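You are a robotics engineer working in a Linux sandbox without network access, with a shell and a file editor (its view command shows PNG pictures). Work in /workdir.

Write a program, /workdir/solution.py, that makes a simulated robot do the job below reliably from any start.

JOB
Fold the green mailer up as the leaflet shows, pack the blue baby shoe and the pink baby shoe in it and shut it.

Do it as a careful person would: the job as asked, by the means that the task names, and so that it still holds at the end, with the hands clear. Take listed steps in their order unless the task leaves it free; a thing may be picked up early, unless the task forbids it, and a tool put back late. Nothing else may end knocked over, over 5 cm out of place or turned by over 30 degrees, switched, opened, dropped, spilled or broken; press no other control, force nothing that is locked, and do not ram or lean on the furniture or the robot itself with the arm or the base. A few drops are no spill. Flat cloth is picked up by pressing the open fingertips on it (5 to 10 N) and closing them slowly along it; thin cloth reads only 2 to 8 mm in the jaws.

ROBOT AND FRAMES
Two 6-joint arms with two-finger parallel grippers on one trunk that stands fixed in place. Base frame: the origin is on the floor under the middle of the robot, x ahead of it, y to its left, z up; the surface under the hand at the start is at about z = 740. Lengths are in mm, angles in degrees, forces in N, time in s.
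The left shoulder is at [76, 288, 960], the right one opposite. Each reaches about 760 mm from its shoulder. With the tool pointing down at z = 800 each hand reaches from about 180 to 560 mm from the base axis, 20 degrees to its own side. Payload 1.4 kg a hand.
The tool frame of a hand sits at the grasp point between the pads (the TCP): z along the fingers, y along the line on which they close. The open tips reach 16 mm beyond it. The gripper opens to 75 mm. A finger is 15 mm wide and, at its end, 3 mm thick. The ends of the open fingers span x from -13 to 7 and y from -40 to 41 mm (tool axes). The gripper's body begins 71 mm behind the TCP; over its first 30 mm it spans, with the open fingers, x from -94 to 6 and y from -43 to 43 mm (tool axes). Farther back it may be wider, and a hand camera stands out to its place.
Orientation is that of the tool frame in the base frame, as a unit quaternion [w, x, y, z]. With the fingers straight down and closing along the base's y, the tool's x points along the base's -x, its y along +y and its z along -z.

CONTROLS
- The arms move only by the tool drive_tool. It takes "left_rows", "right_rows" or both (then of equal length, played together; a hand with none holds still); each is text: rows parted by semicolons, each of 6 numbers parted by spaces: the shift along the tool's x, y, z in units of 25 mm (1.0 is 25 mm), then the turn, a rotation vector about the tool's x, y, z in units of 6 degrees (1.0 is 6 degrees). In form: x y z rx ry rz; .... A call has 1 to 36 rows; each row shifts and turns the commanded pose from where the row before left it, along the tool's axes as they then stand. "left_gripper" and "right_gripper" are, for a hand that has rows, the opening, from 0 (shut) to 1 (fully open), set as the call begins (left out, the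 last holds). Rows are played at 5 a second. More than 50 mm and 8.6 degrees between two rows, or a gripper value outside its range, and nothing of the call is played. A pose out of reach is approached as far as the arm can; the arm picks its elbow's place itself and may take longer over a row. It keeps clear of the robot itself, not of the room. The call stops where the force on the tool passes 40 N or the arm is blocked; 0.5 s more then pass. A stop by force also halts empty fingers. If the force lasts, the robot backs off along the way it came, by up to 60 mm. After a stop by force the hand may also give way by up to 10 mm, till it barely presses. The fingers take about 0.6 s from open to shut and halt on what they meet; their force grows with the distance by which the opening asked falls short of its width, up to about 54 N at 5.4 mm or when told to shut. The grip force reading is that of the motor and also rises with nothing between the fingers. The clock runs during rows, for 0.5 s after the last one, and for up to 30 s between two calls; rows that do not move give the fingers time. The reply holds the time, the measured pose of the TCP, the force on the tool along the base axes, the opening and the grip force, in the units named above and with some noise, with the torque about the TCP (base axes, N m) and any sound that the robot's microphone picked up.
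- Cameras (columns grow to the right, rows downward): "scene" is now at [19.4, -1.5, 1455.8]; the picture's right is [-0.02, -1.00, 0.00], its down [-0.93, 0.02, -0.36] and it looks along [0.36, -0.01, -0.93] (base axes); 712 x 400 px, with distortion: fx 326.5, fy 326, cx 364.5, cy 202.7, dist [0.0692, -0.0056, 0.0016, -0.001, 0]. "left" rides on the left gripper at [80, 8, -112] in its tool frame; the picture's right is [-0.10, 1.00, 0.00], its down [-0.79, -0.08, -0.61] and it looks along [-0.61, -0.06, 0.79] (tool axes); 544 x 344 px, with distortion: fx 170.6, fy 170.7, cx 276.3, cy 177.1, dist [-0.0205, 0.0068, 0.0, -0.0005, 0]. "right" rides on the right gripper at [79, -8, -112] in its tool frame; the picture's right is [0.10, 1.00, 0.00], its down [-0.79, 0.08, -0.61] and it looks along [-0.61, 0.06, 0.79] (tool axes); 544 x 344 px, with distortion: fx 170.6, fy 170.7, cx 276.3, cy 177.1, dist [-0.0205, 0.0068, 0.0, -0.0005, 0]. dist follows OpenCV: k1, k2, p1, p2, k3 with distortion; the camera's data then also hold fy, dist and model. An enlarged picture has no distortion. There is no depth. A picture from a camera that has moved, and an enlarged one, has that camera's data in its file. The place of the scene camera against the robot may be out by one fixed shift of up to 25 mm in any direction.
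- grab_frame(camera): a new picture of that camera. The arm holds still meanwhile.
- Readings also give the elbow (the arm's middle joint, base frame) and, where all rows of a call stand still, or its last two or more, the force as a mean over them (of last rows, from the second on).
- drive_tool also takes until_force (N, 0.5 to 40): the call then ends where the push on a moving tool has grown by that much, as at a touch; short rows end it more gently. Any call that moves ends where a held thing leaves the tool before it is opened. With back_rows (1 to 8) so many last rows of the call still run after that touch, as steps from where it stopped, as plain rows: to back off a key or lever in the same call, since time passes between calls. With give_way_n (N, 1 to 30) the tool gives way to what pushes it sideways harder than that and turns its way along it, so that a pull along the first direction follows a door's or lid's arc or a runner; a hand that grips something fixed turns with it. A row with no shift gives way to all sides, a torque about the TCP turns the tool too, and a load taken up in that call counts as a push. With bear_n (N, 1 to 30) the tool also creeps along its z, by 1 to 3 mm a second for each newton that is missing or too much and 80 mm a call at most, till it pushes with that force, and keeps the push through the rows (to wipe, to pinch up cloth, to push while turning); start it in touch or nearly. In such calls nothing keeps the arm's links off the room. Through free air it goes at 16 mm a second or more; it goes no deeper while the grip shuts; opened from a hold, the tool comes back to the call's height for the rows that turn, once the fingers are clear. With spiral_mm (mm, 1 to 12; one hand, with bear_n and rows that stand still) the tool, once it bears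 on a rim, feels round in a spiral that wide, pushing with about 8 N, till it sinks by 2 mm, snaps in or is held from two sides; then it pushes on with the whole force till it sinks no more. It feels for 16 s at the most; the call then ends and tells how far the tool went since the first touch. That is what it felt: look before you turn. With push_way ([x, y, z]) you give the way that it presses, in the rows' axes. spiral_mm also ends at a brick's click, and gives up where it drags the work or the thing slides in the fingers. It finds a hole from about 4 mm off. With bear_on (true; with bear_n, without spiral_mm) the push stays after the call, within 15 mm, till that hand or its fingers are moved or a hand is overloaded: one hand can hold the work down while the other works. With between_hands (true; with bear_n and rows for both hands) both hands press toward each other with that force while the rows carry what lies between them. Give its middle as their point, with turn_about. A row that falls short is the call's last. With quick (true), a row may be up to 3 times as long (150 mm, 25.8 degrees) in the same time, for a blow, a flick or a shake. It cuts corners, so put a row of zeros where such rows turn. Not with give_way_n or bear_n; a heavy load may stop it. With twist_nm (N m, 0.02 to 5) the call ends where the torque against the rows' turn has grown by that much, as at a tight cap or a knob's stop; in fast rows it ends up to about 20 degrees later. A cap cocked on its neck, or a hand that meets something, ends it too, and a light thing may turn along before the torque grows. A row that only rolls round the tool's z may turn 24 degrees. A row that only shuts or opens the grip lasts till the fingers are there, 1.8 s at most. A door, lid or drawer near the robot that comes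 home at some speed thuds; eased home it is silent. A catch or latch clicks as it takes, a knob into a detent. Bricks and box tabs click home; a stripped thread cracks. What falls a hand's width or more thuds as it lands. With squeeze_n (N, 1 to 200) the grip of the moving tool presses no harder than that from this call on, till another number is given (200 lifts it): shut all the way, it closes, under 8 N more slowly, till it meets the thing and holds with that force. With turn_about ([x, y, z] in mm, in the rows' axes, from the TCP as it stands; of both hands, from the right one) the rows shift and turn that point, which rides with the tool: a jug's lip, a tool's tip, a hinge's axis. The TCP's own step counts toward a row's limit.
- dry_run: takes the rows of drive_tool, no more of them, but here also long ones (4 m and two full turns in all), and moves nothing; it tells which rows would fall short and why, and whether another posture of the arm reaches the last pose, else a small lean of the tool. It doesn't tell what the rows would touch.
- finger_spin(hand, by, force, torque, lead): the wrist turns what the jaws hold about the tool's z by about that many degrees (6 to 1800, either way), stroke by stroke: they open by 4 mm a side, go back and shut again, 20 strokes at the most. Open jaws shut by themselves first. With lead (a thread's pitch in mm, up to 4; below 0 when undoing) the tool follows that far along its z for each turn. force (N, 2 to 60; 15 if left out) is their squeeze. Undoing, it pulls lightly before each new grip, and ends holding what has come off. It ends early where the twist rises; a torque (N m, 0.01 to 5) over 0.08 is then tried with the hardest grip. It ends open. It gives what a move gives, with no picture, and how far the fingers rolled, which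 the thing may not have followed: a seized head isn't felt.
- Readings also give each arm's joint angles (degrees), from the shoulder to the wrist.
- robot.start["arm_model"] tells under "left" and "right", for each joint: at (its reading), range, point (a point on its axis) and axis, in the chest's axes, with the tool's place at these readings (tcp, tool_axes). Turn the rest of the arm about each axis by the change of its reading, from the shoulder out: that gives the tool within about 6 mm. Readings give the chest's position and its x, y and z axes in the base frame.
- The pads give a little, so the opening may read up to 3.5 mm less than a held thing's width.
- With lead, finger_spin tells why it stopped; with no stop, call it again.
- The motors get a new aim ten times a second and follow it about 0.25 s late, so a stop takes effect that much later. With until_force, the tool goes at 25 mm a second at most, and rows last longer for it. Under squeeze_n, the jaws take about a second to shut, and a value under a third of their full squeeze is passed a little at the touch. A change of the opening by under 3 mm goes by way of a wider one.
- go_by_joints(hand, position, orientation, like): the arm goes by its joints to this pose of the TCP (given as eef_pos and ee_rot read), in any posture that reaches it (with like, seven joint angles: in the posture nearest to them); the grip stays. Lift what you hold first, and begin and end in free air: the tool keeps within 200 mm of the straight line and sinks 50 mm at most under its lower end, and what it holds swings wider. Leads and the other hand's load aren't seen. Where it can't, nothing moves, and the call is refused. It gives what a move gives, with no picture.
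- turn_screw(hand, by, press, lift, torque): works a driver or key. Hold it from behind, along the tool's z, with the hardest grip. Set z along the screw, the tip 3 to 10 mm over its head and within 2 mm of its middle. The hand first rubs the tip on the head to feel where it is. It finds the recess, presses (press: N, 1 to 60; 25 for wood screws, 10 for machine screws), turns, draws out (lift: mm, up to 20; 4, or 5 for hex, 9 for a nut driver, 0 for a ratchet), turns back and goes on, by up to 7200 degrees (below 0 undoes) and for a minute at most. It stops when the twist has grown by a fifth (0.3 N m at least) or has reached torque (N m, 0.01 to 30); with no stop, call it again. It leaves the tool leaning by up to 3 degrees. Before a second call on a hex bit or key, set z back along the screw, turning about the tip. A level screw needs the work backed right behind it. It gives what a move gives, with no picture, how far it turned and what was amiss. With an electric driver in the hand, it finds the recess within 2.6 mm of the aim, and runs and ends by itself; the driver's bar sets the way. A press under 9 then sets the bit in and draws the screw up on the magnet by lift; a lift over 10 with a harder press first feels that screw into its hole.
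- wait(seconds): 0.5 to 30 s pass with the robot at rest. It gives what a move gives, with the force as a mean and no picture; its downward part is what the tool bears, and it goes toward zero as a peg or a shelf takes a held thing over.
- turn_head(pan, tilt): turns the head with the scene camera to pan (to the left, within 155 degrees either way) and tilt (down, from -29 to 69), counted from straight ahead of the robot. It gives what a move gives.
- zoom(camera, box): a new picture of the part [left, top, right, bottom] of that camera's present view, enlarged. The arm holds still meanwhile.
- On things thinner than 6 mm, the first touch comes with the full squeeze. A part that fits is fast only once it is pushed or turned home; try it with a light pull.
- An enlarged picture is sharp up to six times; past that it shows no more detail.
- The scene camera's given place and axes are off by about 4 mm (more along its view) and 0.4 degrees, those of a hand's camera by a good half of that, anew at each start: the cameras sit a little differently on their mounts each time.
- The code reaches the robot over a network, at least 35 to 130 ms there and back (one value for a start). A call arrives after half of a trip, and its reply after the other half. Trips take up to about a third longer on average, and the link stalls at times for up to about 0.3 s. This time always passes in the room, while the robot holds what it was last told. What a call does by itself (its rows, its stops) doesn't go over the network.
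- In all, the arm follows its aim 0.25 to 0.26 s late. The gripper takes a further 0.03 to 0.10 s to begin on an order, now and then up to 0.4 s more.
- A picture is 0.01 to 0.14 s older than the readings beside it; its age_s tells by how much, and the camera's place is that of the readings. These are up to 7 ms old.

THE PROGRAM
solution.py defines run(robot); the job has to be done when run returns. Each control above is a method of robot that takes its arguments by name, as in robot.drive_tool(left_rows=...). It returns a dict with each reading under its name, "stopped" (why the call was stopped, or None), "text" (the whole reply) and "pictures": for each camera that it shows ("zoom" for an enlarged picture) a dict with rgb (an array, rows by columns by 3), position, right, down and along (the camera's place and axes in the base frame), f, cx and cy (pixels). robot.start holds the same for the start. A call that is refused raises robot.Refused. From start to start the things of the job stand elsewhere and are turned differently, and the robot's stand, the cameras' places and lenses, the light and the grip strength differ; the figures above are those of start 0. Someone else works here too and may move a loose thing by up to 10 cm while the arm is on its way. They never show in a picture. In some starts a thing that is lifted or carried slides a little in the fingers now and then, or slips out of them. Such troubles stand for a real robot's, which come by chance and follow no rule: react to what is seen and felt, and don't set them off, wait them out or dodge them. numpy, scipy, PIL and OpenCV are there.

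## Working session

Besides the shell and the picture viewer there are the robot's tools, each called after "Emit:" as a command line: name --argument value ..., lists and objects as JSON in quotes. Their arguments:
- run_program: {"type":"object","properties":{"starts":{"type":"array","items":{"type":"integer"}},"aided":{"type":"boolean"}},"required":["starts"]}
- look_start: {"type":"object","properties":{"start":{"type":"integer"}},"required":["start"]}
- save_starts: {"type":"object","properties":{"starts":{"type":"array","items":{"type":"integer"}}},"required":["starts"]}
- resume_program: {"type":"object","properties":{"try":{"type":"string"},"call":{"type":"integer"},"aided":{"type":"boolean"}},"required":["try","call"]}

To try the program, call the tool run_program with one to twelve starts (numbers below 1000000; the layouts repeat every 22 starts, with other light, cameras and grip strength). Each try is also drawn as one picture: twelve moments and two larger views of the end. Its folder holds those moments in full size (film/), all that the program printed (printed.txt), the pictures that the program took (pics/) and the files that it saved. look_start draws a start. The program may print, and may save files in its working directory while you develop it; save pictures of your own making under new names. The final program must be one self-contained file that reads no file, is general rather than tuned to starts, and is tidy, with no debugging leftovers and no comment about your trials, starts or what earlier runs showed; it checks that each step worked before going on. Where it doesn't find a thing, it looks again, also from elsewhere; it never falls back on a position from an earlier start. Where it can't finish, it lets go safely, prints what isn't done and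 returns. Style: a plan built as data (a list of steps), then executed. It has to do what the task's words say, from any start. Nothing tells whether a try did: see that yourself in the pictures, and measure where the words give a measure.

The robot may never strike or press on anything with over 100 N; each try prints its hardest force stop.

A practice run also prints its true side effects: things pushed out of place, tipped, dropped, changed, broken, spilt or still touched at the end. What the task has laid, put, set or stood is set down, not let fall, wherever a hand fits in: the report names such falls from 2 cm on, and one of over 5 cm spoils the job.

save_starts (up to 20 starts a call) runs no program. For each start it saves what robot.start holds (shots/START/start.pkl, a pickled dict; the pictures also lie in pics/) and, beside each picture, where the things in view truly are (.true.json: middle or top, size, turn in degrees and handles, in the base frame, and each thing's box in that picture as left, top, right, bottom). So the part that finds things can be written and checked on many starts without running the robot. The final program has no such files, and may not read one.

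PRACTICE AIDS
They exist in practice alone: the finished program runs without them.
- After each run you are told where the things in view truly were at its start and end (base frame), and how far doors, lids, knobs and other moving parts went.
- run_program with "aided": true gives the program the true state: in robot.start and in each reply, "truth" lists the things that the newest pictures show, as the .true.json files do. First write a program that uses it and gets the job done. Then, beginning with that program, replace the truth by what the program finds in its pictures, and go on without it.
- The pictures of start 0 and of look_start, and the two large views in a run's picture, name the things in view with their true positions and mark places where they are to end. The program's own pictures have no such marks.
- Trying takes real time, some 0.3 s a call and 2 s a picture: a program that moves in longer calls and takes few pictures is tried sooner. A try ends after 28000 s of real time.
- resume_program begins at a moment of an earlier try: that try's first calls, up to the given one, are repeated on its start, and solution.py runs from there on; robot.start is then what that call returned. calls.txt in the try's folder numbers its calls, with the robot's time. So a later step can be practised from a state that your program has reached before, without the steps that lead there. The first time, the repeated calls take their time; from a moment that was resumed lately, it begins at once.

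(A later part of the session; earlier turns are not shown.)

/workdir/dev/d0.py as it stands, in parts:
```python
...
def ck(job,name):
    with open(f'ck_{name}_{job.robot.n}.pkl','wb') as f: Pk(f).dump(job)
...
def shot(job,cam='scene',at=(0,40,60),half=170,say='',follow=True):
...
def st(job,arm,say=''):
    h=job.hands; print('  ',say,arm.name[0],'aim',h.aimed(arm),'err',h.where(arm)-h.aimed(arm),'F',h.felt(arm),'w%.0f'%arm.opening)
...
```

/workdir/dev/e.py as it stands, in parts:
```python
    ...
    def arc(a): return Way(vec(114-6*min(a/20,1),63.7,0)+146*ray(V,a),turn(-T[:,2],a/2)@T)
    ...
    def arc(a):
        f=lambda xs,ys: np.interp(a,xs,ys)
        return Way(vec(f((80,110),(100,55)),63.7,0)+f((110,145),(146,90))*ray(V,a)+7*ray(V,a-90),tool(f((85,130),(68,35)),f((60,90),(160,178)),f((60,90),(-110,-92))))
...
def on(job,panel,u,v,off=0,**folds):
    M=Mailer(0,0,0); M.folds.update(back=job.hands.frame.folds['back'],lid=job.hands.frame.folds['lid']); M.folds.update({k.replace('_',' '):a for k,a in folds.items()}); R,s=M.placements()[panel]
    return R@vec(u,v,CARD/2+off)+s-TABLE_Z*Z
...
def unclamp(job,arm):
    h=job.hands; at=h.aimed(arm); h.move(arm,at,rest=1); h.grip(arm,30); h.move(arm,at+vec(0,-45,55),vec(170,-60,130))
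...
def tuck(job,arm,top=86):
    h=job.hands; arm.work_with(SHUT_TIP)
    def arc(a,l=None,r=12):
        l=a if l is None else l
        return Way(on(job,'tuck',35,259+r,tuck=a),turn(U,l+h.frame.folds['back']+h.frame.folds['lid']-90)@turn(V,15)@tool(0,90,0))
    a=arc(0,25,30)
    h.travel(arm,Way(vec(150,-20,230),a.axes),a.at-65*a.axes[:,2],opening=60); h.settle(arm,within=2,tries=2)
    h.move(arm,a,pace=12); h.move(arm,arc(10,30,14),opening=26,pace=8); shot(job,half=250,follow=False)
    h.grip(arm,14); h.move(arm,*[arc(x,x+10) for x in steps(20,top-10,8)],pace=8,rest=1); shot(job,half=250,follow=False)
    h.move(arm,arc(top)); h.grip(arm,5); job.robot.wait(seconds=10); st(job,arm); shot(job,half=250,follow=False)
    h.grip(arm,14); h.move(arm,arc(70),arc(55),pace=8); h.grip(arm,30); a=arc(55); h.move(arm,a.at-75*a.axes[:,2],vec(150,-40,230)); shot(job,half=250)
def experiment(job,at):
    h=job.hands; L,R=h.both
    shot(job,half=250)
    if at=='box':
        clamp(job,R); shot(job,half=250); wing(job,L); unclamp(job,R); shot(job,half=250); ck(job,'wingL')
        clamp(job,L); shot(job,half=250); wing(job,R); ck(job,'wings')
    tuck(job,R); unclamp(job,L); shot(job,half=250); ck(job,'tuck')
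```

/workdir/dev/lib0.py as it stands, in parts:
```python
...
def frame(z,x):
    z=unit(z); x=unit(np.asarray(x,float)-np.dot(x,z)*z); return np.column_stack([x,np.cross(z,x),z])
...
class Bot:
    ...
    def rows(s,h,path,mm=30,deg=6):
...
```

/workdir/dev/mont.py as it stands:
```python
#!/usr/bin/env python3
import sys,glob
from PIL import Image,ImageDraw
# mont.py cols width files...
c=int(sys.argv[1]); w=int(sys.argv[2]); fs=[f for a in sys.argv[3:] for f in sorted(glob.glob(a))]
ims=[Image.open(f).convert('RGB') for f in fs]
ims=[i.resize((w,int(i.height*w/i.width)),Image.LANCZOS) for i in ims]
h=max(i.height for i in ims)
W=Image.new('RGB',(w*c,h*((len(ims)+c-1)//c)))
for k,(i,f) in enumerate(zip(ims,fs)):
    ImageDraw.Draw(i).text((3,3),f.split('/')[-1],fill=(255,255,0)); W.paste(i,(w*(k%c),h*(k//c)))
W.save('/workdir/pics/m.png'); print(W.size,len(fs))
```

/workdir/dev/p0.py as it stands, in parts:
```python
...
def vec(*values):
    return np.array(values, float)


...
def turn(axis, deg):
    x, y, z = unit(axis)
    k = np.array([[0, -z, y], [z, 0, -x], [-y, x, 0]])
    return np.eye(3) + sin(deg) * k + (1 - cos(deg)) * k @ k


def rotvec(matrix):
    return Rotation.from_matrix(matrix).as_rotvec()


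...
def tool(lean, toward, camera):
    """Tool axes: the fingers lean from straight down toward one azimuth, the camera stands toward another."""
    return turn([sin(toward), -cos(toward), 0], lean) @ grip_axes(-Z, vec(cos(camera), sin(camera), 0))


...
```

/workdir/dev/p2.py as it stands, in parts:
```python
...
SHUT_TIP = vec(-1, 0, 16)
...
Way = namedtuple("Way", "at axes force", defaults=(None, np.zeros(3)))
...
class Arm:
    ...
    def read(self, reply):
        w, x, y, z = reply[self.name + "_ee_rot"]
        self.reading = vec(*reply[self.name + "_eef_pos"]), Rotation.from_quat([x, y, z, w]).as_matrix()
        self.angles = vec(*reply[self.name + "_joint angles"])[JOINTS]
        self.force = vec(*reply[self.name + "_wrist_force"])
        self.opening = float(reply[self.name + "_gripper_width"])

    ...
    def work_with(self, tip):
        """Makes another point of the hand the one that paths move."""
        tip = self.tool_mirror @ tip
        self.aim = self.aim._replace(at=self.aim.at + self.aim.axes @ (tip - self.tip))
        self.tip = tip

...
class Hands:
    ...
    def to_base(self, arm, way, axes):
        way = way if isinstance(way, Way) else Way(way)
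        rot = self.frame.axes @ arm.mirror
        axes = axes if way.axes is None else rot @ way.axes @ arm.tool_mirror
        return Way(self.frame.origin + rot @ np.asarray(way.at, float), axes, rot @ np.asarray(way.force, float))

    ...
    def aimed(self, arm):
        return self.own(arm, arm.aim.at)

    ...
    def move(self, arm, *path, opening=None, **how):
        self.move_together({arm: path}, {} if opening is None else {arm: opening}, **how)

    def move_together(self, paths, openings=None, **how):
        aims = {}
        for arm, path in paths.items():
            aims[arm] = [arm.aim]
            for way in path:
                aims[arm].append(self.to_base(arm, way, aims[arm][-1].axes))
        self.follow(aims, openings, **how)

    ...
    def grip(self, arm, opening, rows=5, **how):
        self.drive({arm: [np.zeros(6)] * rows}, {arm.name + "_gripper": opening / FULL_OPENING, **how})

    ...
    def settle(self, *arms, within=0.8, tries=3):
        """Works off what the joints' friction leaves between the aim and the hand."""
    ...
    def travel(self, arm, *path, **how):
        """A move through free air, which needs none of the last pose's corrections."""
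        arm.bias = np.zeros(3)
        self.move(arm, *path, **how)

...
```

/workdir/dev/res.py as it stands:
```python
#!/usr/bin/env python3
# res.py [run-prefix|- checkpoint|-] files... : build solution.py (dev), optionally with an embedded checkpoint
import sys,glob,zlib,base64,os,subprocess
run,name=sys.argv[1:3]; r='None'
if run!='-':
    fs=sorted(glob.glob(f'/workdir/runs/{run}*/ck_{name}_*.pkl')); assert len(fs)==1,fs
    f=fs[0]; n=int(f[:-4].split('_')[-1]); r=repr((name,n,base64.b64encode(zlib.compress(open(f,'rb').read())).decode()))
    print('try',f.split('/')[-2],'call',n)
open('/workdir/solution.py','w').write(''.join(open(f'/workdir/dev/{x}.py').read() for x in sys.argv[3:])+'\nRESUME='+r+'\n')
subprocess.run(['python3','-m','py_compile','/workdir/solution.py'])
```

Emit:
resume_program --try "052_start12" --call 314 --aided true

```text
start 12: the program ran to its end; ended at 673 s after 57 calls; force stops 0; side effects: shoe mailer flap is still touched; shoe mailer left side is still touched; shoe mailer left inner is still touched; picture: runs/053_start12/film.png
truly, at the start (base frame, mm): green mailer middle [386.0, -37.0, 741.0], turned -80.0 degrees; blue baby shoe middle [400.0, 349.0, 768.0], turned -22.0 degrees; green mailer inside top [390.0, -37.0, 743.0], turned -80.0 degrees; pink baby shoe middle [468.0, -381.0, 768.0], turned -26.0 degrees; green mailer right front ear middle [309.0, -167.0, 741.0], turned to -0.0 degrees (shut 90.0, open 0.0); green mailer left wall top middle [356.0, 125.0, 741.0], turned to 0.0 degrees (shut 90.0, open 0.0); green mailer left inner wall middle [349.0, 163.0, 741.0], turned to 0.0 degrees (shut 90.0, open 0.0); green mailer left outer wall middle [363.0, 86.0, 741.0], turned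 to -0.0 degrees (shut 90.0, open 0.0); green mailer left front ear middle [268.0, 57.0, 741.0], turned to -0.0 degrees (shut 90.0, open 0.0); green mailer front wall middle [288.0, -55.0, 741.0], turned to 0.0 degrees (shut 90.0, open 0.0); green mailer right outer wall middle [409.0, -160.0, 741.0], turned to 0.0 degrees (shut 90.0, open 0.0); green mailer right wall top middle [416.0, -199.0, 741.0], turned to 0.0 degrees (shut 90.0, open 0.0); green mailer right inner wall middle [423.0, -238.0, 741.0], turned to 0.0 degrees (shut 90.0, open 0.0); green mailer left back ear middle [463.0, 93.0, 741.0], turned to 0.0 degrees (shut 90.0, open 0.0); green mailer right back ear middle [504.0, -131.0, 741.0], turned to 0.0 degrees (shut 90.0, open 0.0); green mailer back wall middle [485.0, -19.0, 741.0], turned to -0.0 degrees (shut 90.0, open 0.0)
truly, at the end (base frame, mm): green mailer middle [412.0, 16.0, 742.0], turned -89.0 degrees; blue baby shoe middle [400.0, 349.0, 768.0], turned -22.0 degrees; green mailer inside top [416.0, 16.0, 743.0], turned -89.0 degrees; pink baby shoe middle [468.0, -381.0, 768.0], turned -26.0 degrees; green mailer left front ear middle [375.0, 100.0, 777.0], turned to 89.6 degrees (shut 90.0, open 0.0); green mailer left inner wall middle [410.0, 97.0, 780.0], turned to 101.7 degrees (shut 90.0, open 0.0); green mailer left wall top middle [410.0, 101.0, 815.0], turned to 78.6 degrees (shut 90.0, open 0.0); green mailer left outer wall middle [410.0, 104.0, 778.0], turned to 89.8 degrees (shut 90.0, open 0.0); green mailer tuck flap middle [455.0, 16.0, 962.0], turned to 42.1 degrees (shut 90.0, open 0.0); green mailer left back ear middle [449.0, 101.0, 780.0], turned to 89.6 degrees (shut 90.0, open 0.0); green mailer right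 lid wing middle [455.0, -60.0, 876.0], turned to 91.3 degrees (shut 90.0, open 0.0); green mailer lid middle [481.0, 17.0, 877.0], turned to 8.6 degrees (shut 90.0, open 0.0); green mailer front wall middle [347.0, 14.0, 778.0], turned to 89.4 degrees (shut 90.0, open 0.0); green mailer left lid wing middle [452.0, 92.0, 876.0], turned to 92.0 degrees (shut 90.0, open 0.0); green mailer back wall middle [480.0, 17.0, 778.0], turned to 83.8 degrees (shut 90.0, open 0.0); green mailer right wall top middle [413.0, -70.0, 815.0], turned to 75.7 degrees (shut 90.0, open 0.0)
truly, parts that move: green mailer right front ear turns from 90 (shut) to 0 (open) degrees: -0 at the start, -0 to 90 on the way, 89.6 at the end; green mailer left wall top turns from 90 (shut) to 0 (open) degrees: 0 at the start, 0 to 80.6 on the way, 78.6 at the end; green mailer left inner wall turns from 90 (shut) to 0 (open) degrees: 0 at the start, 0 to 138.4 on the way, 101.7 at the end; green mailer left outer wall turns from 90 (shut) to 0 (open) degrees: -0 at the start, -0 to 90.4 on the way, 89.8 at the end; green mailer left front ear turns from 90 (shut) to 0 (open) degrees: -0 at the start, -0 to 156.8 on the way, 89.6 at the end; green mailer front wall turns from 90 (shut) to 0 (open) degrees: 0 at the start, 0 to 89.5 on the way, 89.4 at the end; green mailer right outer wall turns from 90 (shut) to 0 (open) degrees: 0 at the start, 0 to 90.4 on the way, 89.8 at the end; green mailer right wall top turns from 90 (shut) to 0 (open) degrees: 0 at the start, 0 to 80.5 on the way, 75.7 at the end
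 [315]  411,13,-89   
   clamp r aim [ 84.6 -12.   47. ] err [-1.6  0.2 -2.5] F [ 2.1 -3.7 19.1] w9
 [323]  411,13,-89  Rinn=103 Rtop=77 
    l aim [106.6  51.2 112.3] err [-0.9 -6.5 -2.2] F [ 3.1  4.5 -2.3] w0
 [326]  410,14,-88  Lwin=49 
    l aim [ 82.   36.5 113. ] err [ 0.  -3.1 -0. ] F [ 2.2  4.7 -2.2] w0
 [328]  410,14,-88  Lwin=90 lid=7 
    l aim [ 60.4  37.4 110.5] err [1.5 0.4 3.3] F [ 2.6 -2.3  2. ] w0
 [330]  410,14,-88  Lwin=121 lid=3 
    l aim [ 44.9  55.  111.9] err [2.2 4.2 3. ] F [ 1.3 -4.3 -0.3] w0
 [332]  410,14,-88  Lwin=154 lid=-3 
 [336]  411,14,-89  Lwin=92 lid=1 
 [340]  411,15,-89  Rtop=76 
   clamp l aim [ 84.6 -12.   47. ] err [-0.3 -1.  -3.3] F [-0.5 -1.4 14.7] w9
 [349]  411,16,-89  Linn=101 
    r aim [106.6  52.3 112.9] err [-2.7 -4.6 -1.2] F [ 2.1  5.  -1.9] w0
 [352]  410,15,-90  Lwin=93 Rwin=35 
    r aim [ 82.   37.7 114. ] err [-1.6 -2.3 -1.2] F [ 2.7  3.7 -1. ] w0
 [354]  410,15,-90 tilt1 Lwin=92 Rwin=84 
    r aim [ 60.4  41.3 113.8] err [0.2 1.1 0.6] F [ 3.2 -3.   1.1] w0
 [356]  410,15,-89 tilt1 lid=2 Rwin=121 
    r aim [ 44.9  55.8 112.2] err [1.  3.3 1.3] F [ 2.3 -4.3  0.4] w0
 [358]  411,16,-89 tilt1 lid=-3 Rwin=153 
 [362]  412,16,-89  lid=1 Rwin=91 
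 [368]  412,16,-89  Ltop=79 lid=6 tuc=1 
FAILED a move was cut short (right hand out of reach, approached as far as the arm can: row 10 (row 10: the arm would meet the other arm; short by 2.0 mm and 4.0 degrees)) ['tuck:826', 'move:331', 'move_together:339', 'follow:363']
    l aim [ 83.6 -13.   47. ] err [-1.1 -0.4 -3.1] F [-0.6 -2.2 13.8] w9
    r aim [ 38.7  64.4 206.2] err [0. 0. 0.] F [2.  4.1 1.8] w14
 [371]  412,16,-89  lid=9 tuc=42
```

```bash
cd /workdir; F=($(ls runs/053_start12/pics/*.png)); dev/mont.py 3 620 ${F[2]} ${F[5]} ${F[6]} ${F[-4]} ${F[-2]} ${F[-1]}
```

```text
(1860, 692) 6
```

View /workdir/pics/m.png

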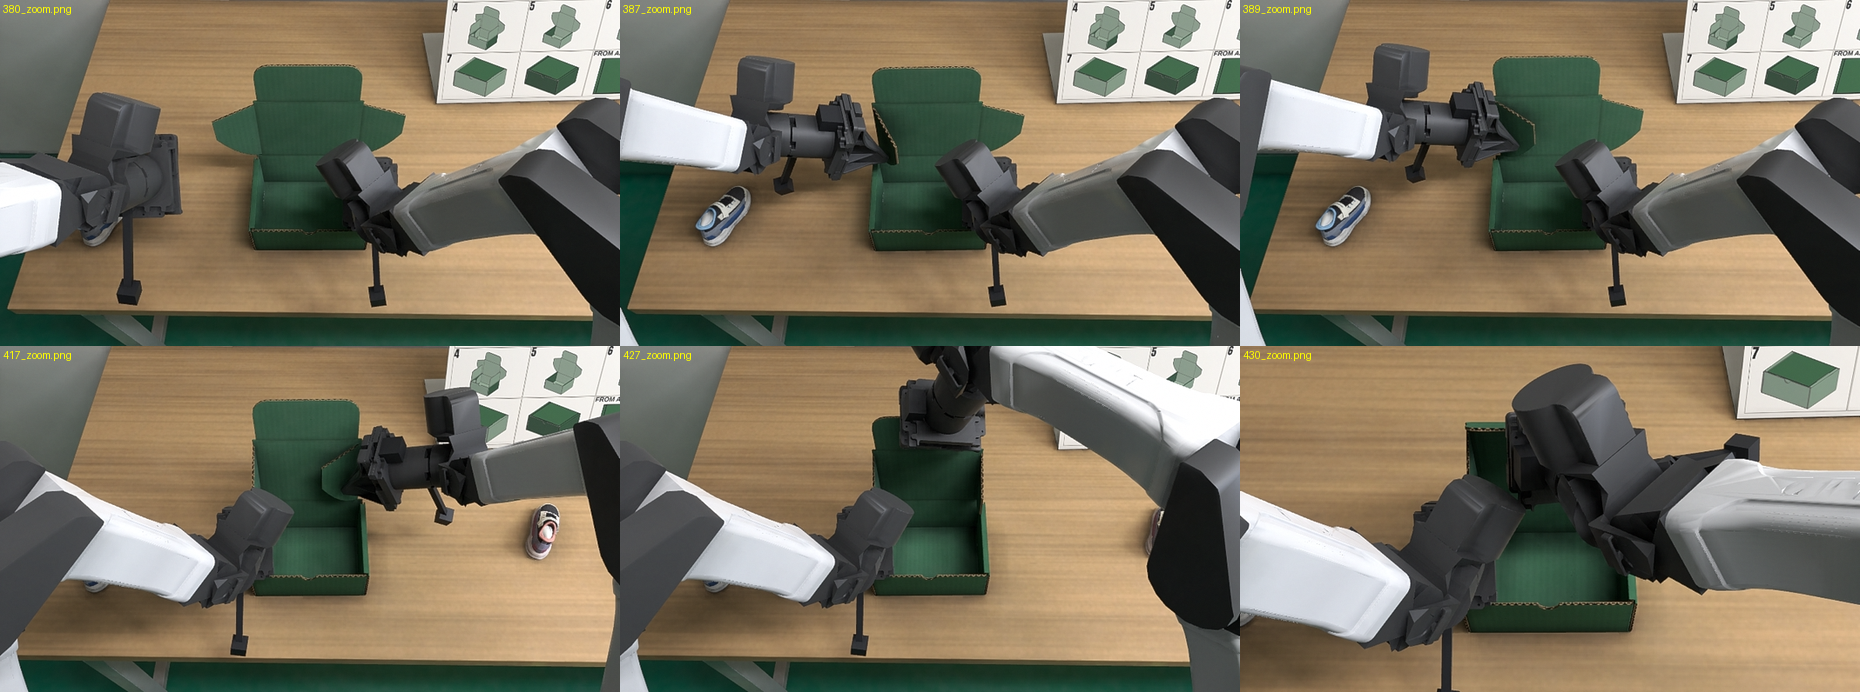

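```bash
cd /workdir/dev; python3 - <<'E'
s=open('e.py').read()
a=s.index('def experiment')
s=s[:a]+'''def back_up(job,arm):
    h=job.hands; arm.work_with(SHUT_TIP); T=turn(Z,3)@turn(U,h.frame.folds['back']-90)@tool(62,180,-90)
    at=lambda gap,u=-12: on(job,'back',u,63.7+24,-8.3-gap)
    h.travel(arm,Way(vec(190,0,130),T),at(25,110)+30*Z,at(15),opening=0); h.settle(arm,within=1.5,tries=2)
    h.move(arm,at(0),pace=5,rest=1); st(job,arm,'back')
    return at
def close(job,arm,helper):
    h=job.hands; T=lambda l: tool(l,90,0); arm.work_with(SHUT_TIP+38.5*V*-np.sign(T(30)[1,1]))
    def way(lid,t,l,f=4,off=-2,r=48):
        along=on(job,'lid',0,0,lid=lid)-on(job,'lid',0,1,lid=lid)
        return Way(on(job,'tuck',4,259+r,off,tuck=t,lid=lid),T(l),f*along)
    t0=h.frame.folds['tuck']; l0=h.frame.folds['lid']; b=h.aimed(helper)
    h.travel(arm,Way(vec(120,-40,270),T(35)),way(l0,t0,35,0,-25),opening=75); h.settle(arm,within=2,tries=2)
    h.move(arm,way(l0,t0,35,0),way(l0+2,t0+15,35),way(l0+5,90,35),pace=6,rest=1); st(job,arm); shot(job,half=250,follow=False)
    for seg,push in ((((20,100,33),(35,106,30)),2),(((50,108,27),(60,108,24)),3),(((66,108,20),(70,106,16)),3)):
        h.move_together({arm:[way(*x) for x in seg],helper:[Way(b,None,-push*V)]},pace=6,rest=1); st(job,arm); shot(job,half=250,follow=False); shot(job,'left',follow=False)
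    ck(job,'entered')
    arm.work_with(SHUT_TIP+38.5*V*np.sign(T(30)[1,1])); print(h.aimed(arm),on(job,'lid',4,136+50,-3,lid=70))
    for lid,l in ((76,8),(83,3),(92,0)):
        h.move_together({arm:[Way(on(job,'lid',4,136+52,-3,lid=lid),T(l),-5*Z)],helper:[Way(b,None,-1*V)]},pace=4,rest=1); st(job,arm); shot(job,half=250,follow=False)
    job.robot.wait(seconds=10)
    h.move(helper,b+20*V,b+vec(150,30,40)); h.move(arm,h.aimed(arm)+10*Z,h.aimed(arm)+60*Z,vec(220,0,150),pace=10); shot(job,half=150)
    job.robot.wait(seconds=20); shot(job,half=150)
def experiment(job,at):
    h=job.hands; L,R=h.both
    shot(job,half=250)
    if at=='wings':
        unclamp(job,L); shot(job,half=250); back_up(job,L); shot(job,half=250)
        tuck(job,R); ck(job,'tuck')
    close(job,R,L)
'''
open('e.py','w').write(s)
E
./res.py 053 wings p0 p1 p2 p3 p5 d0 e
```

```text
try 053_start12 call 362
```

Emit:
resume_program --try "053_start12" --call 362 --aided true

```text
start 12: the program ran to its end; ended at 719 s after 35 calls; force stops 0; side effects: shoe mailer flap is still touched; picture: runs/054_start12/film.png
truly, at the start (base frame, mm): green mailer middle [386.0, -37.0, 741.0], turned -80.0 degrees; blue baby shoe middle [400.0, 349.0, 768.0], turned -22.0 degrees; green mailer inside top [390.0, -37.0, 743.0], turned -80.0 degrees; pink baby shoe middle [468.0, -381.0, 768.0], turned -26.0 degrees; green mailer right front ear middle [309.0, -167.0, 741.0], turned to -0.0 degrees (shut 90.0, open 0.0); green mailer left wall top middle [356.0, 125.0, 741.0], turned to 0.0 degrees (shut 90.0, open 0.0); green mailer left inner wall middle [349.0, 163.0, 741.0], turned to 0.0 degrees (shut 90.0, open 0.0); green mailer left outer wall middle [363.0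, 86.0, 741.0], turned to -0.0 degrees (shut 90.0, open 0.0); green mailer left front ear middle [268.0, 57.0, 741.0], turned to -0.0 degrees (shut 90.0, open 0.0); green mailer front wall middle [288.0, -55.0, 741.0], turned to 0.0 degrees (shut 90.0, open 0.0); green mailer right outer wall middle [409.0, -160.0, 741.0], turned to 0.0 degrees (shut 90.0, open 0.0); green mailer right wall top middle [416.0, -199.0, 741.0], turned to 0.0 degrees (shut 90.0, open 0.0); green mailer right inner wall middle [423.0, -238.0, 741.0], turned to 0.0 degrees (shut 90.0, open 0.0); green mailer left back ear middle [463.0, 93.0, 741.0], turned to 0.0 degrees (shut 90.0, open 0.0); green mailer right back ear middle [504.0, -131.0, 741.0], turned to 0.0 degrees (shut 90.0, open 0.0); green mailer back wall middle [485.0, -19.0, 741.0], turned to -0.0 degrees (shut 90.0, open 0.0)
truly, at the end (base frame, mm): green mailer middle [396.0, 15.0, 742.0], turned -87.0 degrees; blue baby shoe middle [400.0, 349.0, 768.0], turned -22.0 degrees; green mailer inside top [400.0, 16.0, 743.0], turned -87.0 degrees; green mailer back wall middle [463.0, 19.0, 778.0], turned to 84.3 degrees (shut 90.0, open 0.0); green mailer tuck flap middle [437.0, 18.0, 951.0], turned to 67.9 degrees (shut 90.0, open 0.0); green mailer lid middle [467.0, 19.0, 877.0], turned to 6.0 degrees (shut 90.0, open 0.0); green mailer right lid wing middle [444.0, -59.0, 877.0], turned to 90.1 degrees (shut 90.0, open 0.0); green mailer right back ear middle [439.0, -68.0, 779.0], turned to 89.6 degrees (shut 90.0, open 0.0); green mailer left back ear middle [430.0, 102.0, 779.0], turned to 89.6 degrees (shut 90.0, open 0.0); green mailer left lid wing middle [436.0, 94.0, 877.0], turned to 91.9 degrees (shut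 90.0, open 0.0); green mailer right inner wall middle [400.0, -66.0, 780.0], turned to 103.7 degrees (shut 90.0, open 0.0); green mailer left inner wall middle [392.0, 97.0, 780.0], turned to 101.8 degrees (shut 90.0, open 0.0); green mailer right outer wall middle [401.0, -73.0, 778.0], turned to 89.8 degrees (shut 90.0, open 0.0); green mailer left outer wall middle [391.0, 104.0, 778.0], turned to 89.7 degrees (shut 90.0, open 0.0); green mailer right wall top middle [401.0, -70.0, 816.0], turned to 75.6 degrees (shut 90.0, open 0.0); green mailer left wall top middle [392.0, 100.0, 816.0], turned to 77.5 degrees (shut 90.0, open 0.0)
truly, parts that move: green mailer right front ear turns from 90 (shut) to 0 (open) degrees: -0 at the start, -0 to 90 on the way, 89.6 at the end; green mailer left wall top turns from 90 (shut) to 0 (open) degrees: 0 at the start, 0 to 79.5 on the way, 77.5 at the end; green mailer left inner wall turns from 90 (shut) to 0 (open) degrees: 0 at the start, 0 to 101.8 on the way, 101.8 at the end; green mailer left outer wall turns from 90 (shut) to 0 (open) degrees: -0 at the start, -0 to 90.3 on the way, 89.7 at the end; green mailer left front ear turns from 90 (shut) to 0 (open) degrees: -0 at the start, -0 to 90 on the way, 89.6 at the end; green mailer front wall turns from 90 (shut) to 0 (open) degrees: 0 at the start, 0 to 89.5 on the way, 89.4 at the end; green mailer right outer wall turns from 90 (shut) to 0 (open) degrees: 0 at the start, 0 to 90.3 on the way, 89.8 at the end; green mailer right wall top turns from 90 (shut) to 0 (open) degrees: 0 at the start, 0 to 78.1 on the way, 75.6 at the end
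 [363]  413,16,-89  Ltop=79 Rwin=90 
 [367]  413,16,-89  Ltop=78 
   back l aim [-12.   74.5  24.3] err [ 1.7 -2.5 -6.5] F [-0.1  4.6 -1.8] w0
 [372]  412,16,-89   
 [378]  412,17,-89  lid=6 tuc=1 
 [381]  413,14,-85  lid=10 tuc=74 
    r aim [ 35.   52.1 196.1] err [0.4 5.4 2.7] F [ 1.6 -0.8  2. ] w5
 [385]  413,16,-84  lid=12 tuc=79 
 [390]  396,15,-87  lid=4 Rinn=104 
    r aim [  4.   16.4 195.6] err [ 5.9 -7.8 -6.4] F [-3.3  3.4  1. ] w75
 [395]  396,15,-87  tuc=46 
FAILED a move was cut short (right hand out of reach, approached as far as the arm can: row 10 (row 10: the arm would meet the other arm; short by 5.0 mm and 0.0 degrees)) ['close:844', 'move_together:339', 'follow:363']
    l aim [-15.4  87.6  18.5] err [0. 0. 0.] F [-0.4  1.7 -1.2] w0
    r aim [  7.9  -9.3 162.7] err [0. 0. 0.] F [-0.9  0.9  4.6] w75
 [397]  396,15,-87  lid=6 tuc=68
```

```bash
cd /workdir; F=($(ls runs/054_start12/pics/*.png)); dev/mont.py 3 620 ${F[@]: -6}; tail -12 runs/054_start12/calls.txt | tr '\n' ';'
```

```text
(1860, 692) 6
386 703.5 s drive_tool;387 705.2 s drive_tool;388 707.0 s drive_tool;389 709.0 s drive_tool;390 709.1 s zoom;391 711.8 s drive_tool;392 712.8 s drive_tool;393 713.8 s drive_tool;394 716.4 s drive_tool;395 716.5 s zoom;396 719.2 s drive_tool;397 719.4 s zoom;
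```

View /workdir/pics/m.png

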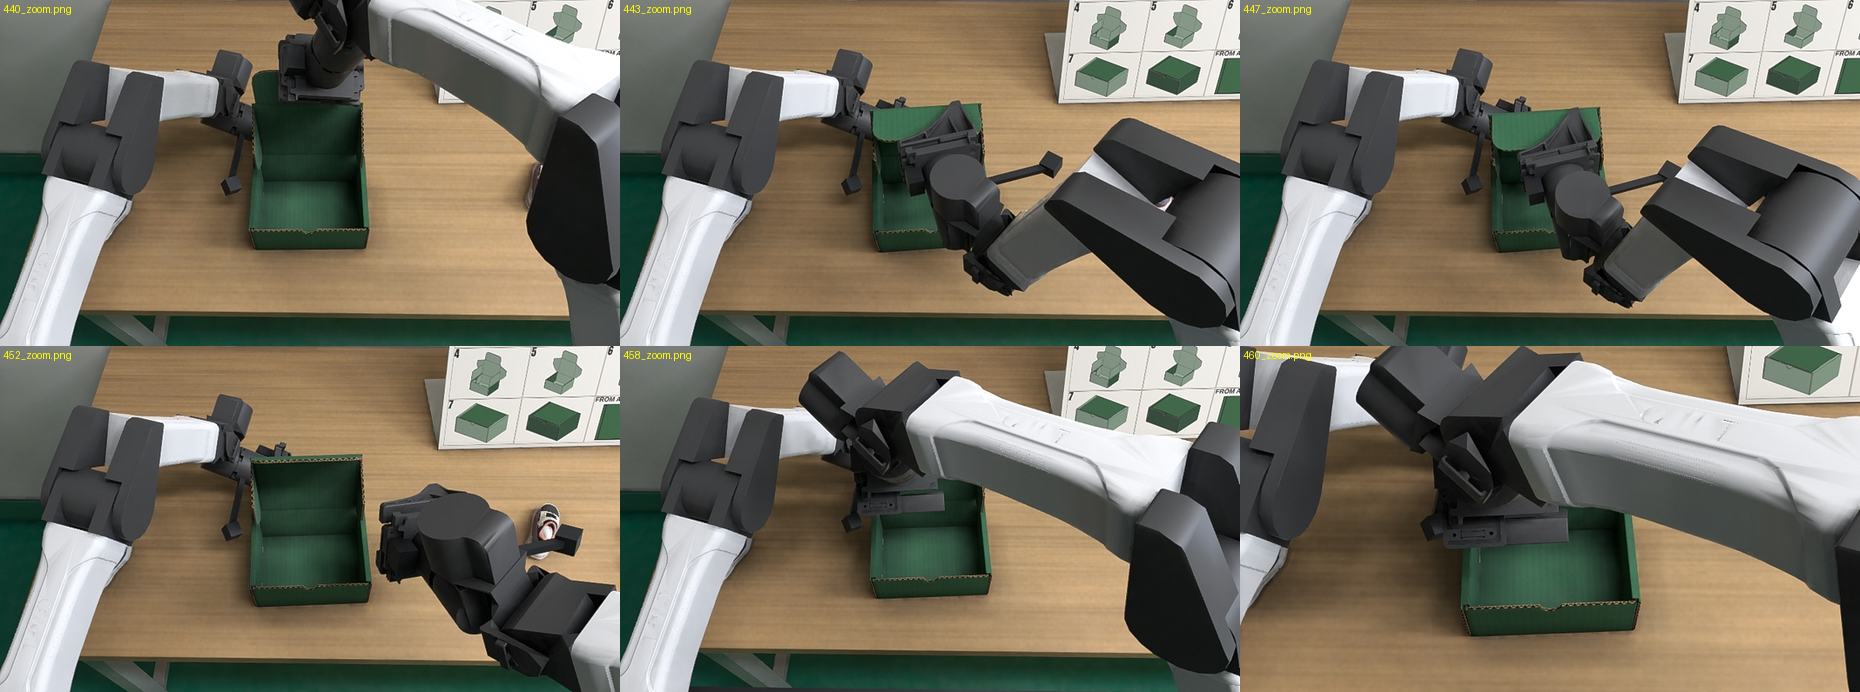

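```bash
cd /workdir/dev; cat >> d0.py <<'E'
def dry(job,pairs):
    """pairs: list of {arm:(at,axes,tip)}; returns verdict for going there one after the other"""
    h=job.hands; rows={a:[] for a in h.both}; cur={a:a.told for a in h.both}
    for pair in pairs:
        for a in h.both:
            at,axes=cur[a]
            if a in pair:
                w=h.to_base(a,Way(pair[a][0],pair[a][1]),None); tip=a.tool_mirror@(pair[a][2] if len(pair[a])>2 else SHUT_TIP); cur[a]=(w.at-w.axes@tip,w.axes)
            rows[a].append(np.r_[axes.T@(cur[a][0]-at)/25,np.degrees(rotvec(axes.T@cur[a][1]))/6])
    r=job.robot.dry_run(**{a.name+'_rows':';'.join(' '.join('%.4f'%x for x in row) for row in p) for a,p in rows.items()})
    return r['text']
E
cp e.py e_lid.py; python3 - <<'E'
s=open('e.py').read()
a=s.index('def experiment')
s=s[:a]+'''def experiment(job,at):
    h=job.hands; L,R=h.both
    shot(job,half=250)
    first=True
    for ln,(lat,LT) in {'now':(vec(-12,74,24),tool(62,180,-90)),'flat':(vec(-12,74,45),tool(75,180,-90)),'out':(vec(10,74,24),tool(62,180,-90)),'camdown':(vec(0,74,60),tool(50,200,-20))}.items():
      for side in (0,15,30):
        for u in (4,30):
            T=lambda l: turn(V,side)@tool(l,90,0); tip=SHUT_TIP+38.5*V*-np.sign(T(30)[1,1])
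            ps=[{L:(lat,LT),R:(vec(170,-40,270),T(35),tip)}]+[{R:(on(job,'tuck',u,259+48,-2,tuck=t,lid=lid),T(l),tip)} for lid,t,l in ((2,46,35),(5,90,35),(20,100,33),(35,106,30),(50,108,27),(66,108,20),(78,100,5))]
            t=dry(job,ps)
            if first: print(t); first=False
            import re
            print(ln,side,u,re.findall(r'row (\\d+): the arm would meet the other',t),re.findall(r'short by ([\\d.]+)',t)[:3])
'''
open('e.py','w').write(s)
E
./res.py 054 tuck p0 p1 p2 p3 p5 d0 e
```

```text
try 054_start12 call 390
```

Emit:
resume_program --try "054_start12" --call 390

```text
start 12: the program ran to its end; ended at 713 s after 25 calls; force stops 0; side effects: none; picture: runs/055_start12/film.png
truly, at the start (base frame, mm): green mailer middle [386.0, -37.0, 741.0], turned -80.0 degrees; blue baby shoe middle [400.0, 349.0, 768.0], turned -22.0 degrees; green mailer inside top [390.0, -37.0, 743.0], turned -80.0 degrees; pink baby shoe middle [468.0, -381.0, 768.0], turned -26.0 degrees; green mailer right front ear middle [309.0, -167.0, 741.0], turned to -0.0 degrees (shut 90.0, open 0.0); green mailer left wall top middle [356.0, 125.0, 741.0], turned to 0.0 degrees (shut 90.0, open 0.0); green mailer left inner wall middle [349.0, 163.0, 741.0], turned to 0.0 degrees (shut 90.0, open 0.0); green mailer left outer wall middle [363.0, 86.0, 741.0], turned to -0.0 degrees (shut 90.0, open 0.0); green mailer left front ear middle [268.0, 57.0, 741.0], turned to -0.0 degrees (shut 90.0, open 0.0); green mailer front wall middle [288.0, -55.0, 741.0], turned to 0.0 degrees (shut 90.0, open 0.0); green mailer right outer wall middle [409.0, -160.0, 741.0], turned to 0.0 degrees (shut 90.0, open 0.0); green mailer right wall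 top middle [416.0, -199.0, 741.0], turned to 0.0 degrees (shut 90.0, open 0.0); green mailer right inner wall middle [423.0, -238.0, 741.0], turned to 0.0 degrees (shut 90.0, open 0.0); green mailer left back ear middle [463.0, 93.0, 741.0], turned to 0.0 degrees (shut 90.0, open 0.0); green mailer right back ear middle [504.0, -131.0, 741.0], turned to 0.0 degrees (shut 90.0, open 0.0); green mailer back wall middle [485.0, -19.0, 741.0], turned to -0.0 degrees (shut 90.0, open 0.0)
truly, at the end (base frame, mm): green mailer middle [400.0, 15.0, 741.0], turned -87.0 degrees; blue baby shoe middle [400.0, 349.0, 768.0], turned -22.0 degrees; green mailer inside top [404.0, 15.0, 743.0], turned -87.0 degrees; pink baby shoe middle [468.0, -381.0, 768.0], turned -26.0 degrees; green mailer back wall middle [467.0, 18.0, 778.0], turned to 84.6 degrees (shut 90.0, open 0.0); green mailer left back ear middle [434.0, 102.0, 779.0], turned to 89.6 degrees (shut 90.0, open 0.0); green mailer lid middle [473.0, 18.0, 877.0], turned to 3.6 degrees (shut 90.0, open 0.0); green mailer left inner wall middle [396.0, 96.0, 780.0], turned to 101.8 degrees (shut 90.0, open 0.0); green mailer right inner wall middle [404.0, -67.0, 780.0], turned to 103.7 degrees (shut 90.0, open 0.0); green mailer left outer wall middle [396.0, 103.0, 778.0], turned to 89.7 degrees (shut 90.0, open 0.0); green mailer right outer wall middle [404.0, -74.0, 778.0], turned to 89.8 degrees (shut 90.0, open 0.0); green mailer left wall top middle [396.0, 100.0, 815.0], turned to 77.5 degrees (shut 90.0, open 0.0); green mailer right wall top middle [404.0, -70.0, 815.0], turned to 75.6 degrees (shut 90.0, open 0.0); green mailer left lid wing middle [442.0, 93.0, 878.0], turned to 91.8 degrees (shut 90.0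, open 0.0); green mailer right lid wing middle [449.0, -60.0, 878.0], turned to 90.0 degrees (shut 90.0, open 0.0); green mailer left front ear middle [360.0, 98.0, 777.0], turned to 89.6 degrees (shut 90.0, open 0.0)
truly, parts that move: green mailer right front ear turns from 90 (shut) to 0 (open) degrees: -0 at the start, -0 to -0 on the way, -0 at the end; green mailer left wall top turns from 90 (shut) to 0 (open) degrees: 0 at the start, 0 to 78.7 on the way, 77.5 at the end; green mailer left inner wall turns from 90 (shut) to 0 (open) degrees: 0 at the start, 0 to 101.8 on the way, 101.8 at the end; green mailer left outer wall turns from 90 (shut) to 0 (open) degrees: -0 at the start, -0 to 89.8 on the way, 89.7 at the end; green mailer left front ear turns from 90 (shut) to 0 (open) degrees: -0 at the start, -0 to 89.6 on the way, 89.6 at the end; green mailer front wall turns from 90 (shut) to 0 (open) degrees: 0 at the start, 0 to 89.4 on the way, 89.4 at the end; green mailer right outer wall turns from 90 (shut) to 0 (open) degrees: 0 at the start, 0 to 89.8 on the way, 89.8 at the end; green mailer right wall top turns from 90 (shut) to 0 (open) degrees: 0 at the start, 0 to 75.7 on the way, 75.6 at the end
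 [391]  396,15,-87   
right hand would fall short: row 4, 5, 6, 7, 8 (row 4: the arm would meet the other arm; short by 6.0 mm and 0.0 degrees; another posture of the arm reaches the last pose)
now 0 4 ['4'] ['6.0']
now 0 30 [] []
now 15 4 [] []
now 15 30 [] []
now 30 4 [] []
now 30 30 [] []
flat 0 4 ['5'] ['7.0']
flat 0 30 [] []
flat 15 4 [] []
flat 15 30 [] []
flat 30 4 [] []
flat 30 30 [] []
out 0 4 [] []
out 0 30 [] []
out 15 4 [] []
out 15 30 [] []
out 30 4 [] []
out 30 30 [] []
camdown 0 4 ['4'] ['19.0']
camdown 0 30 [] []
camdown 15 4 [] []
camdown 15 30 [] []
camdown 30 4 [] []
camdown 30 30 [] []
```

```bash
cd /workdir/dev; cp e_lid.py e.py; python3 - <<'E'
s=open('e.py').read()
s=s.replace("return Way(on(job,'tuck',35,259+r,tuck=a),turn(U,l+h.frame.folds['back']+h.frame.folds['lid']-90)@turn(V,15)@tool(0,90,0))",
"return Way(on(job,'tuck',15,259+r,tuck=a,back=85,lid=-5*min(1,a/30)),turn(U,l)@turn(V,20)@tool(0,90,0),2*V*min(1,a/30))")
s=s.replace("h.move(arm,arc(top)); h.grip(arm,5)","h.move(arm,arc(top+5,top)); h.grip(arm,5)")
s=s.replace("h.grip(arm,14); h.move(arm,arc(70),arc(55),pace=8); h.grip(arm,30); a=arc(55); h.move(arm,a.at-75*a.axes[:,2],vec(150,-40,230))","h.grip(arm,30); h.move(arm,arc(75,70),arc(58,52),pace=8); a=arc(58,52); h.move(arm,a.at-75*a.axes[:,2],vec(150,-40,230))")
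s=s.replace("h=job.hands; T=lambda l: tool(l,90,0); arm.work_with","h=job.hands; T=lambda l: turn(V,22)@tool(l,90,0); arm.work_with")
s=s.replace("t0=h.frame.folds['tuck'];","t0=50;")
s=s.replace("on(job,'tuck',4,259+r","on(job,'tuck',0,259+r")
s=s.replace("        tuck(job,R); ck(job,'tuck')\n","        tuck(job,R); ck(job,'tuck')\n    h.move(L,on(job,'back',-12,63.7+24,-8.3),pace=5,rest=1); shot(job,half=250)\n")
open('e.py','w').write(s)
E
./res.py 053 wings p0 p1 p2 p3 p5 d0 e
```

```text
try 053_start12 call 362
```

Emit:
resume_program --try "053_start12" --call 362 --aided true

```text
start 12: the program ran to its end; ended at 770 s after 55 calls; force stops 0; side effects: shoe mailer flap is still touched; picture: runs/056_start12/film.png
truly, at the start (base frame, mm): green mailer middle [386.0, -37.0, 741.0], turned -80.0 degrees; blue baby shoe middle [400.0, 349.0, 768.0], turned -22.0 degrees; green mailer inside top [390.0, -37.0, 743.0], turned -80.0 degrees; pink baby shoe middle [468.0, -381.0, 768.0], turned -26.0 degrees; green mailer right front ear middle [309.0, -167.0, 741.0], turned to -0.0 degrees (shut 90.0, open 0.0); green mailer left wall top middle [356.0, 125.0, 741.0], turned to 0.0 degrees (shut 90.0, open 0.0); green mailer left inner wall middle [349.0, 163.0, 741.0], turned to 0.0 degrees (shut 90.0, open 0.0); green mailer left outer wall middle [363.0, 86.0, 741.0], turned to -0.0 degrees (shut 90.0, open 0.0); green mailer left front ear middle [268.0, 57.0, 741.0], turned to -0.0 degrees (shut 90.0, open 0.0); green mailer front wall middle [288.0, -55.0, 741.0], turned to 0.0 degrees (shut 90.0, open 0.0); green mailer right outer wall middle [409.0, -160.0, 741.0], turned to 0.0 degrees (shut 90.0, open 0.0);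 green mailer right wall top middle [416.0, -199.0, 741.0], turned to 0.0 degrees (shut 90.0, open 0.0); green mailer right inner wall middle [423.0, -238.0, 741.0], turned to 0.0 degrees (shut 90.0, open 0.0); green mailer left back ear middle [463.0, 93.0, 741.0], turned to 0.0 degrees (shut 90.0, open 0.0); green mailer right back ear middle [504.0, -131.0, 741.0], turned to 0.0 degrees (shut 90.0, open 0.0); green mailer back wall middle [485.0, -19.0, 741.0], turned to -0.0 degrees (shut 90.0, open 0.0)
truly, at the end (base frame, mm): green mailer middle [386.0, -183.0, 745.0], turned -76.0 degrees; blue baby shoe middle [400.0, 349.0, 768.0], turned -22.0 degrees; green mailer inside top [390.0, -182.0, 746.0], turned -76.0 degrees; pink baby shoe middle [468.0, -381.0, 768.0], turned -26.0 degrees; green mailer right lid wing middle [438.0, -250.0, 868.0], turned to 89.9 degrees (shut 90.0, open 0.0); green mailer tuck flap middle [400.0, -180.0, 945.0], turned to 56.1 degrees (shut 90.0, open 0.0); green mailer lid middle [445.0, -169.0, 874.0], turned to 23.6 degrees (shut 90.0, open 0.0); green mailer right wall top middle [411.0, -265.0, 819.0], turned to 75.5 degrees (shut 90.0, open 0.0); green mailer right inner wall middle [408.0, -262.0, 783.0], turned to 103.8 degrees (shut 90.0, open 0.0); green mailer right outer wall middle [410.0, -269.0, 781.0], turned to 89.8 degrees (shut 90.0, open 0.0); green mailer right back ear middle [447.0, -256.0, 781.0], turned to 89.7 degrees (shut 90.0, open 0.0); green mailer left lid wing middle [401.0, -101.0, 868.0], turned to 91.7 degrees (shut 90.0, open 0.0); green mailer back wall middle [454.0, -166.0, 778.0], turned to 83.6 degrees (shut 90.0, open 0.0); green mailer front wall middle [326.0, -198.0, 784.0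], turned to 89.4 degrees (shut 90.0, open 0.0); green mailer left wall top middle [369.0, -100.0, 819.0], turned to 77.3 degrees (shut 90.0, open 0.0); green mailer left inner wall middle [369.0, -104.0, 783.0], turned to 102.0 degrees (shut 90.0, open 0.0)
truly, parts that move: green mailer right front ear turns from 90 (shut) to 0 (open) degrees: -0 at the start, -0 to -0 on the way, -0 at the end; green mailer left wall top turns from 90 (shut) to 0 (open) degrees: 0 at the start, 0 to 78.7 on the way, 77.3 at the end; green mailer left inner wall turns from 90 (shut) to 0 (open) degrees: 0 at the start, 0 to 102 on the way, 102 at the end; green mailer left outer wall turns from 90 (shut) to 0 (open) degrees: -0 at the start, -0 to 89.8 on the way, 89.7 at the end; green mailer left front ear turns from 90 (shut) to 0 (open) degrees: -0 at the start, -0 to 89.6 on the way, 89.6 at the end; green mailer front wall turns from 90 (shut) to 0 (open) degrees: 0 at the start, 0 to 89.4 on the way, 89.4 at the end; green mailer right outer wall turns from 90 (shut) to 0 (open) degrees: 0 at the start, 0 to 89.8 on the way, 89.8 at the end; green mailer right wall top turns from 90 (shut) to 0 (open) degrees: 0 at the start, 0 to 75.7 on the way, 75.5 at the end
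 [363]  413,16,-89  Ltop=79 Rwin=90 
 [367]  413,16,-89  Ltop=78 
   back l aim [-12.   74.5  24.3] err [ 2.1 -2.7 -6.9] F [ 0.6  3.9 -2.4] w0
 [372]  412,16,-89   
 [378]  412,16,-89 tilt1 lid=4 tuc=9 
 [381]  413,15,-87 tilt4 tuc=82 
    r aim [ 15.   79.5 196.3] err [3.4 5.9 2.2] F [ 0.5 -0.5  2.4] w5
 [385]  414,15,-87 tilt4 tuc=88 
 [389]  415,4,-80  lid=2 Rinn=104 
 [391]  415,4,-80   
    r aim [ -0.   22.9 197.9] err [ 2.6 -2.4 -6. ] F [-0.7  2.7  3.8] w75
 [396]  415,4,-80  Linn=102 lid=12 tuc=96 
    r aim [ -0.  -23.2 148.6] err [ 4.6  1.7 -1.6] F [-1.4  1.5  2.9] w75
 [398]  415,4,-80  bac=87 lid=35 tuc=115 
 [399]  415,4,-80   
    r aim [ -0.  -50.2  94.4] err [ 2.8 13.7  6.9] F [ 1.9 -3.5  2.1] w75
 [401]  416,5,-80  lid=36 tuc=102 
 [402]  416,5,-80   
    r aim [  0.  -54.   73.5] err [ 1.4 32.7 14.8] F [ 1.6 -4.1  7.8] w75
 [404]  415,5,-81 tilt3 lid=34 tuc=86 
 [405]  415,5,-81 tilt3  
[ 8.  20.1 93.2] [ 4.  22.  95.5]
    r aim [ 4.  18.  91.3] err [ 3.9 41.1 22.8] F [ 1.9 -0.6 13.9] w75
 [407]  417,6,-80 tilt13 lid=40 tuc=84 
    r aim [ 4.  16.2 85.2] err [ 3.4 47.2 25.8] F [ 2.7 -0.9 18.9] w75
 [409]  416,5,-79 tilt17 lid=42 
    r aim [ 4.  15.  77.1] err [ 1.8 54.1 27.6] F [ 4.7  0.1 21.5] w75
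 [411]  415,3,-76 tilt26 lid=50 
 [415]  386,-183,-76 tilt3 bac=84 lid=24 tuc=56 
 [417]  386,-183,-76 tilt3
```

```bash
cd /workdir; F=($(ls runs/056_start12/pics/*.png)); echo ${F[@]} | xargs -n1 basename | tr '\n' ' '; dev/mont.py 3 620 ${F[@]:6:9}
```

```text
424_zoom.png 425_zoom.png 429_zoom.png 434_zoom.png 440_zoom.png 443_zoom.png 448_zoom.png 452_zoom.png 454_zoom.png 459_zoom.png 461_zoom.png 462_zoom.png 464_zoom.png 465_zoom.png 467_zoom.png 468_zoom.png 470_zoom.png 472_zoom.png 474_zoom.png 479_zoom.png 481_zoom.png (1860, 1182) 9
```

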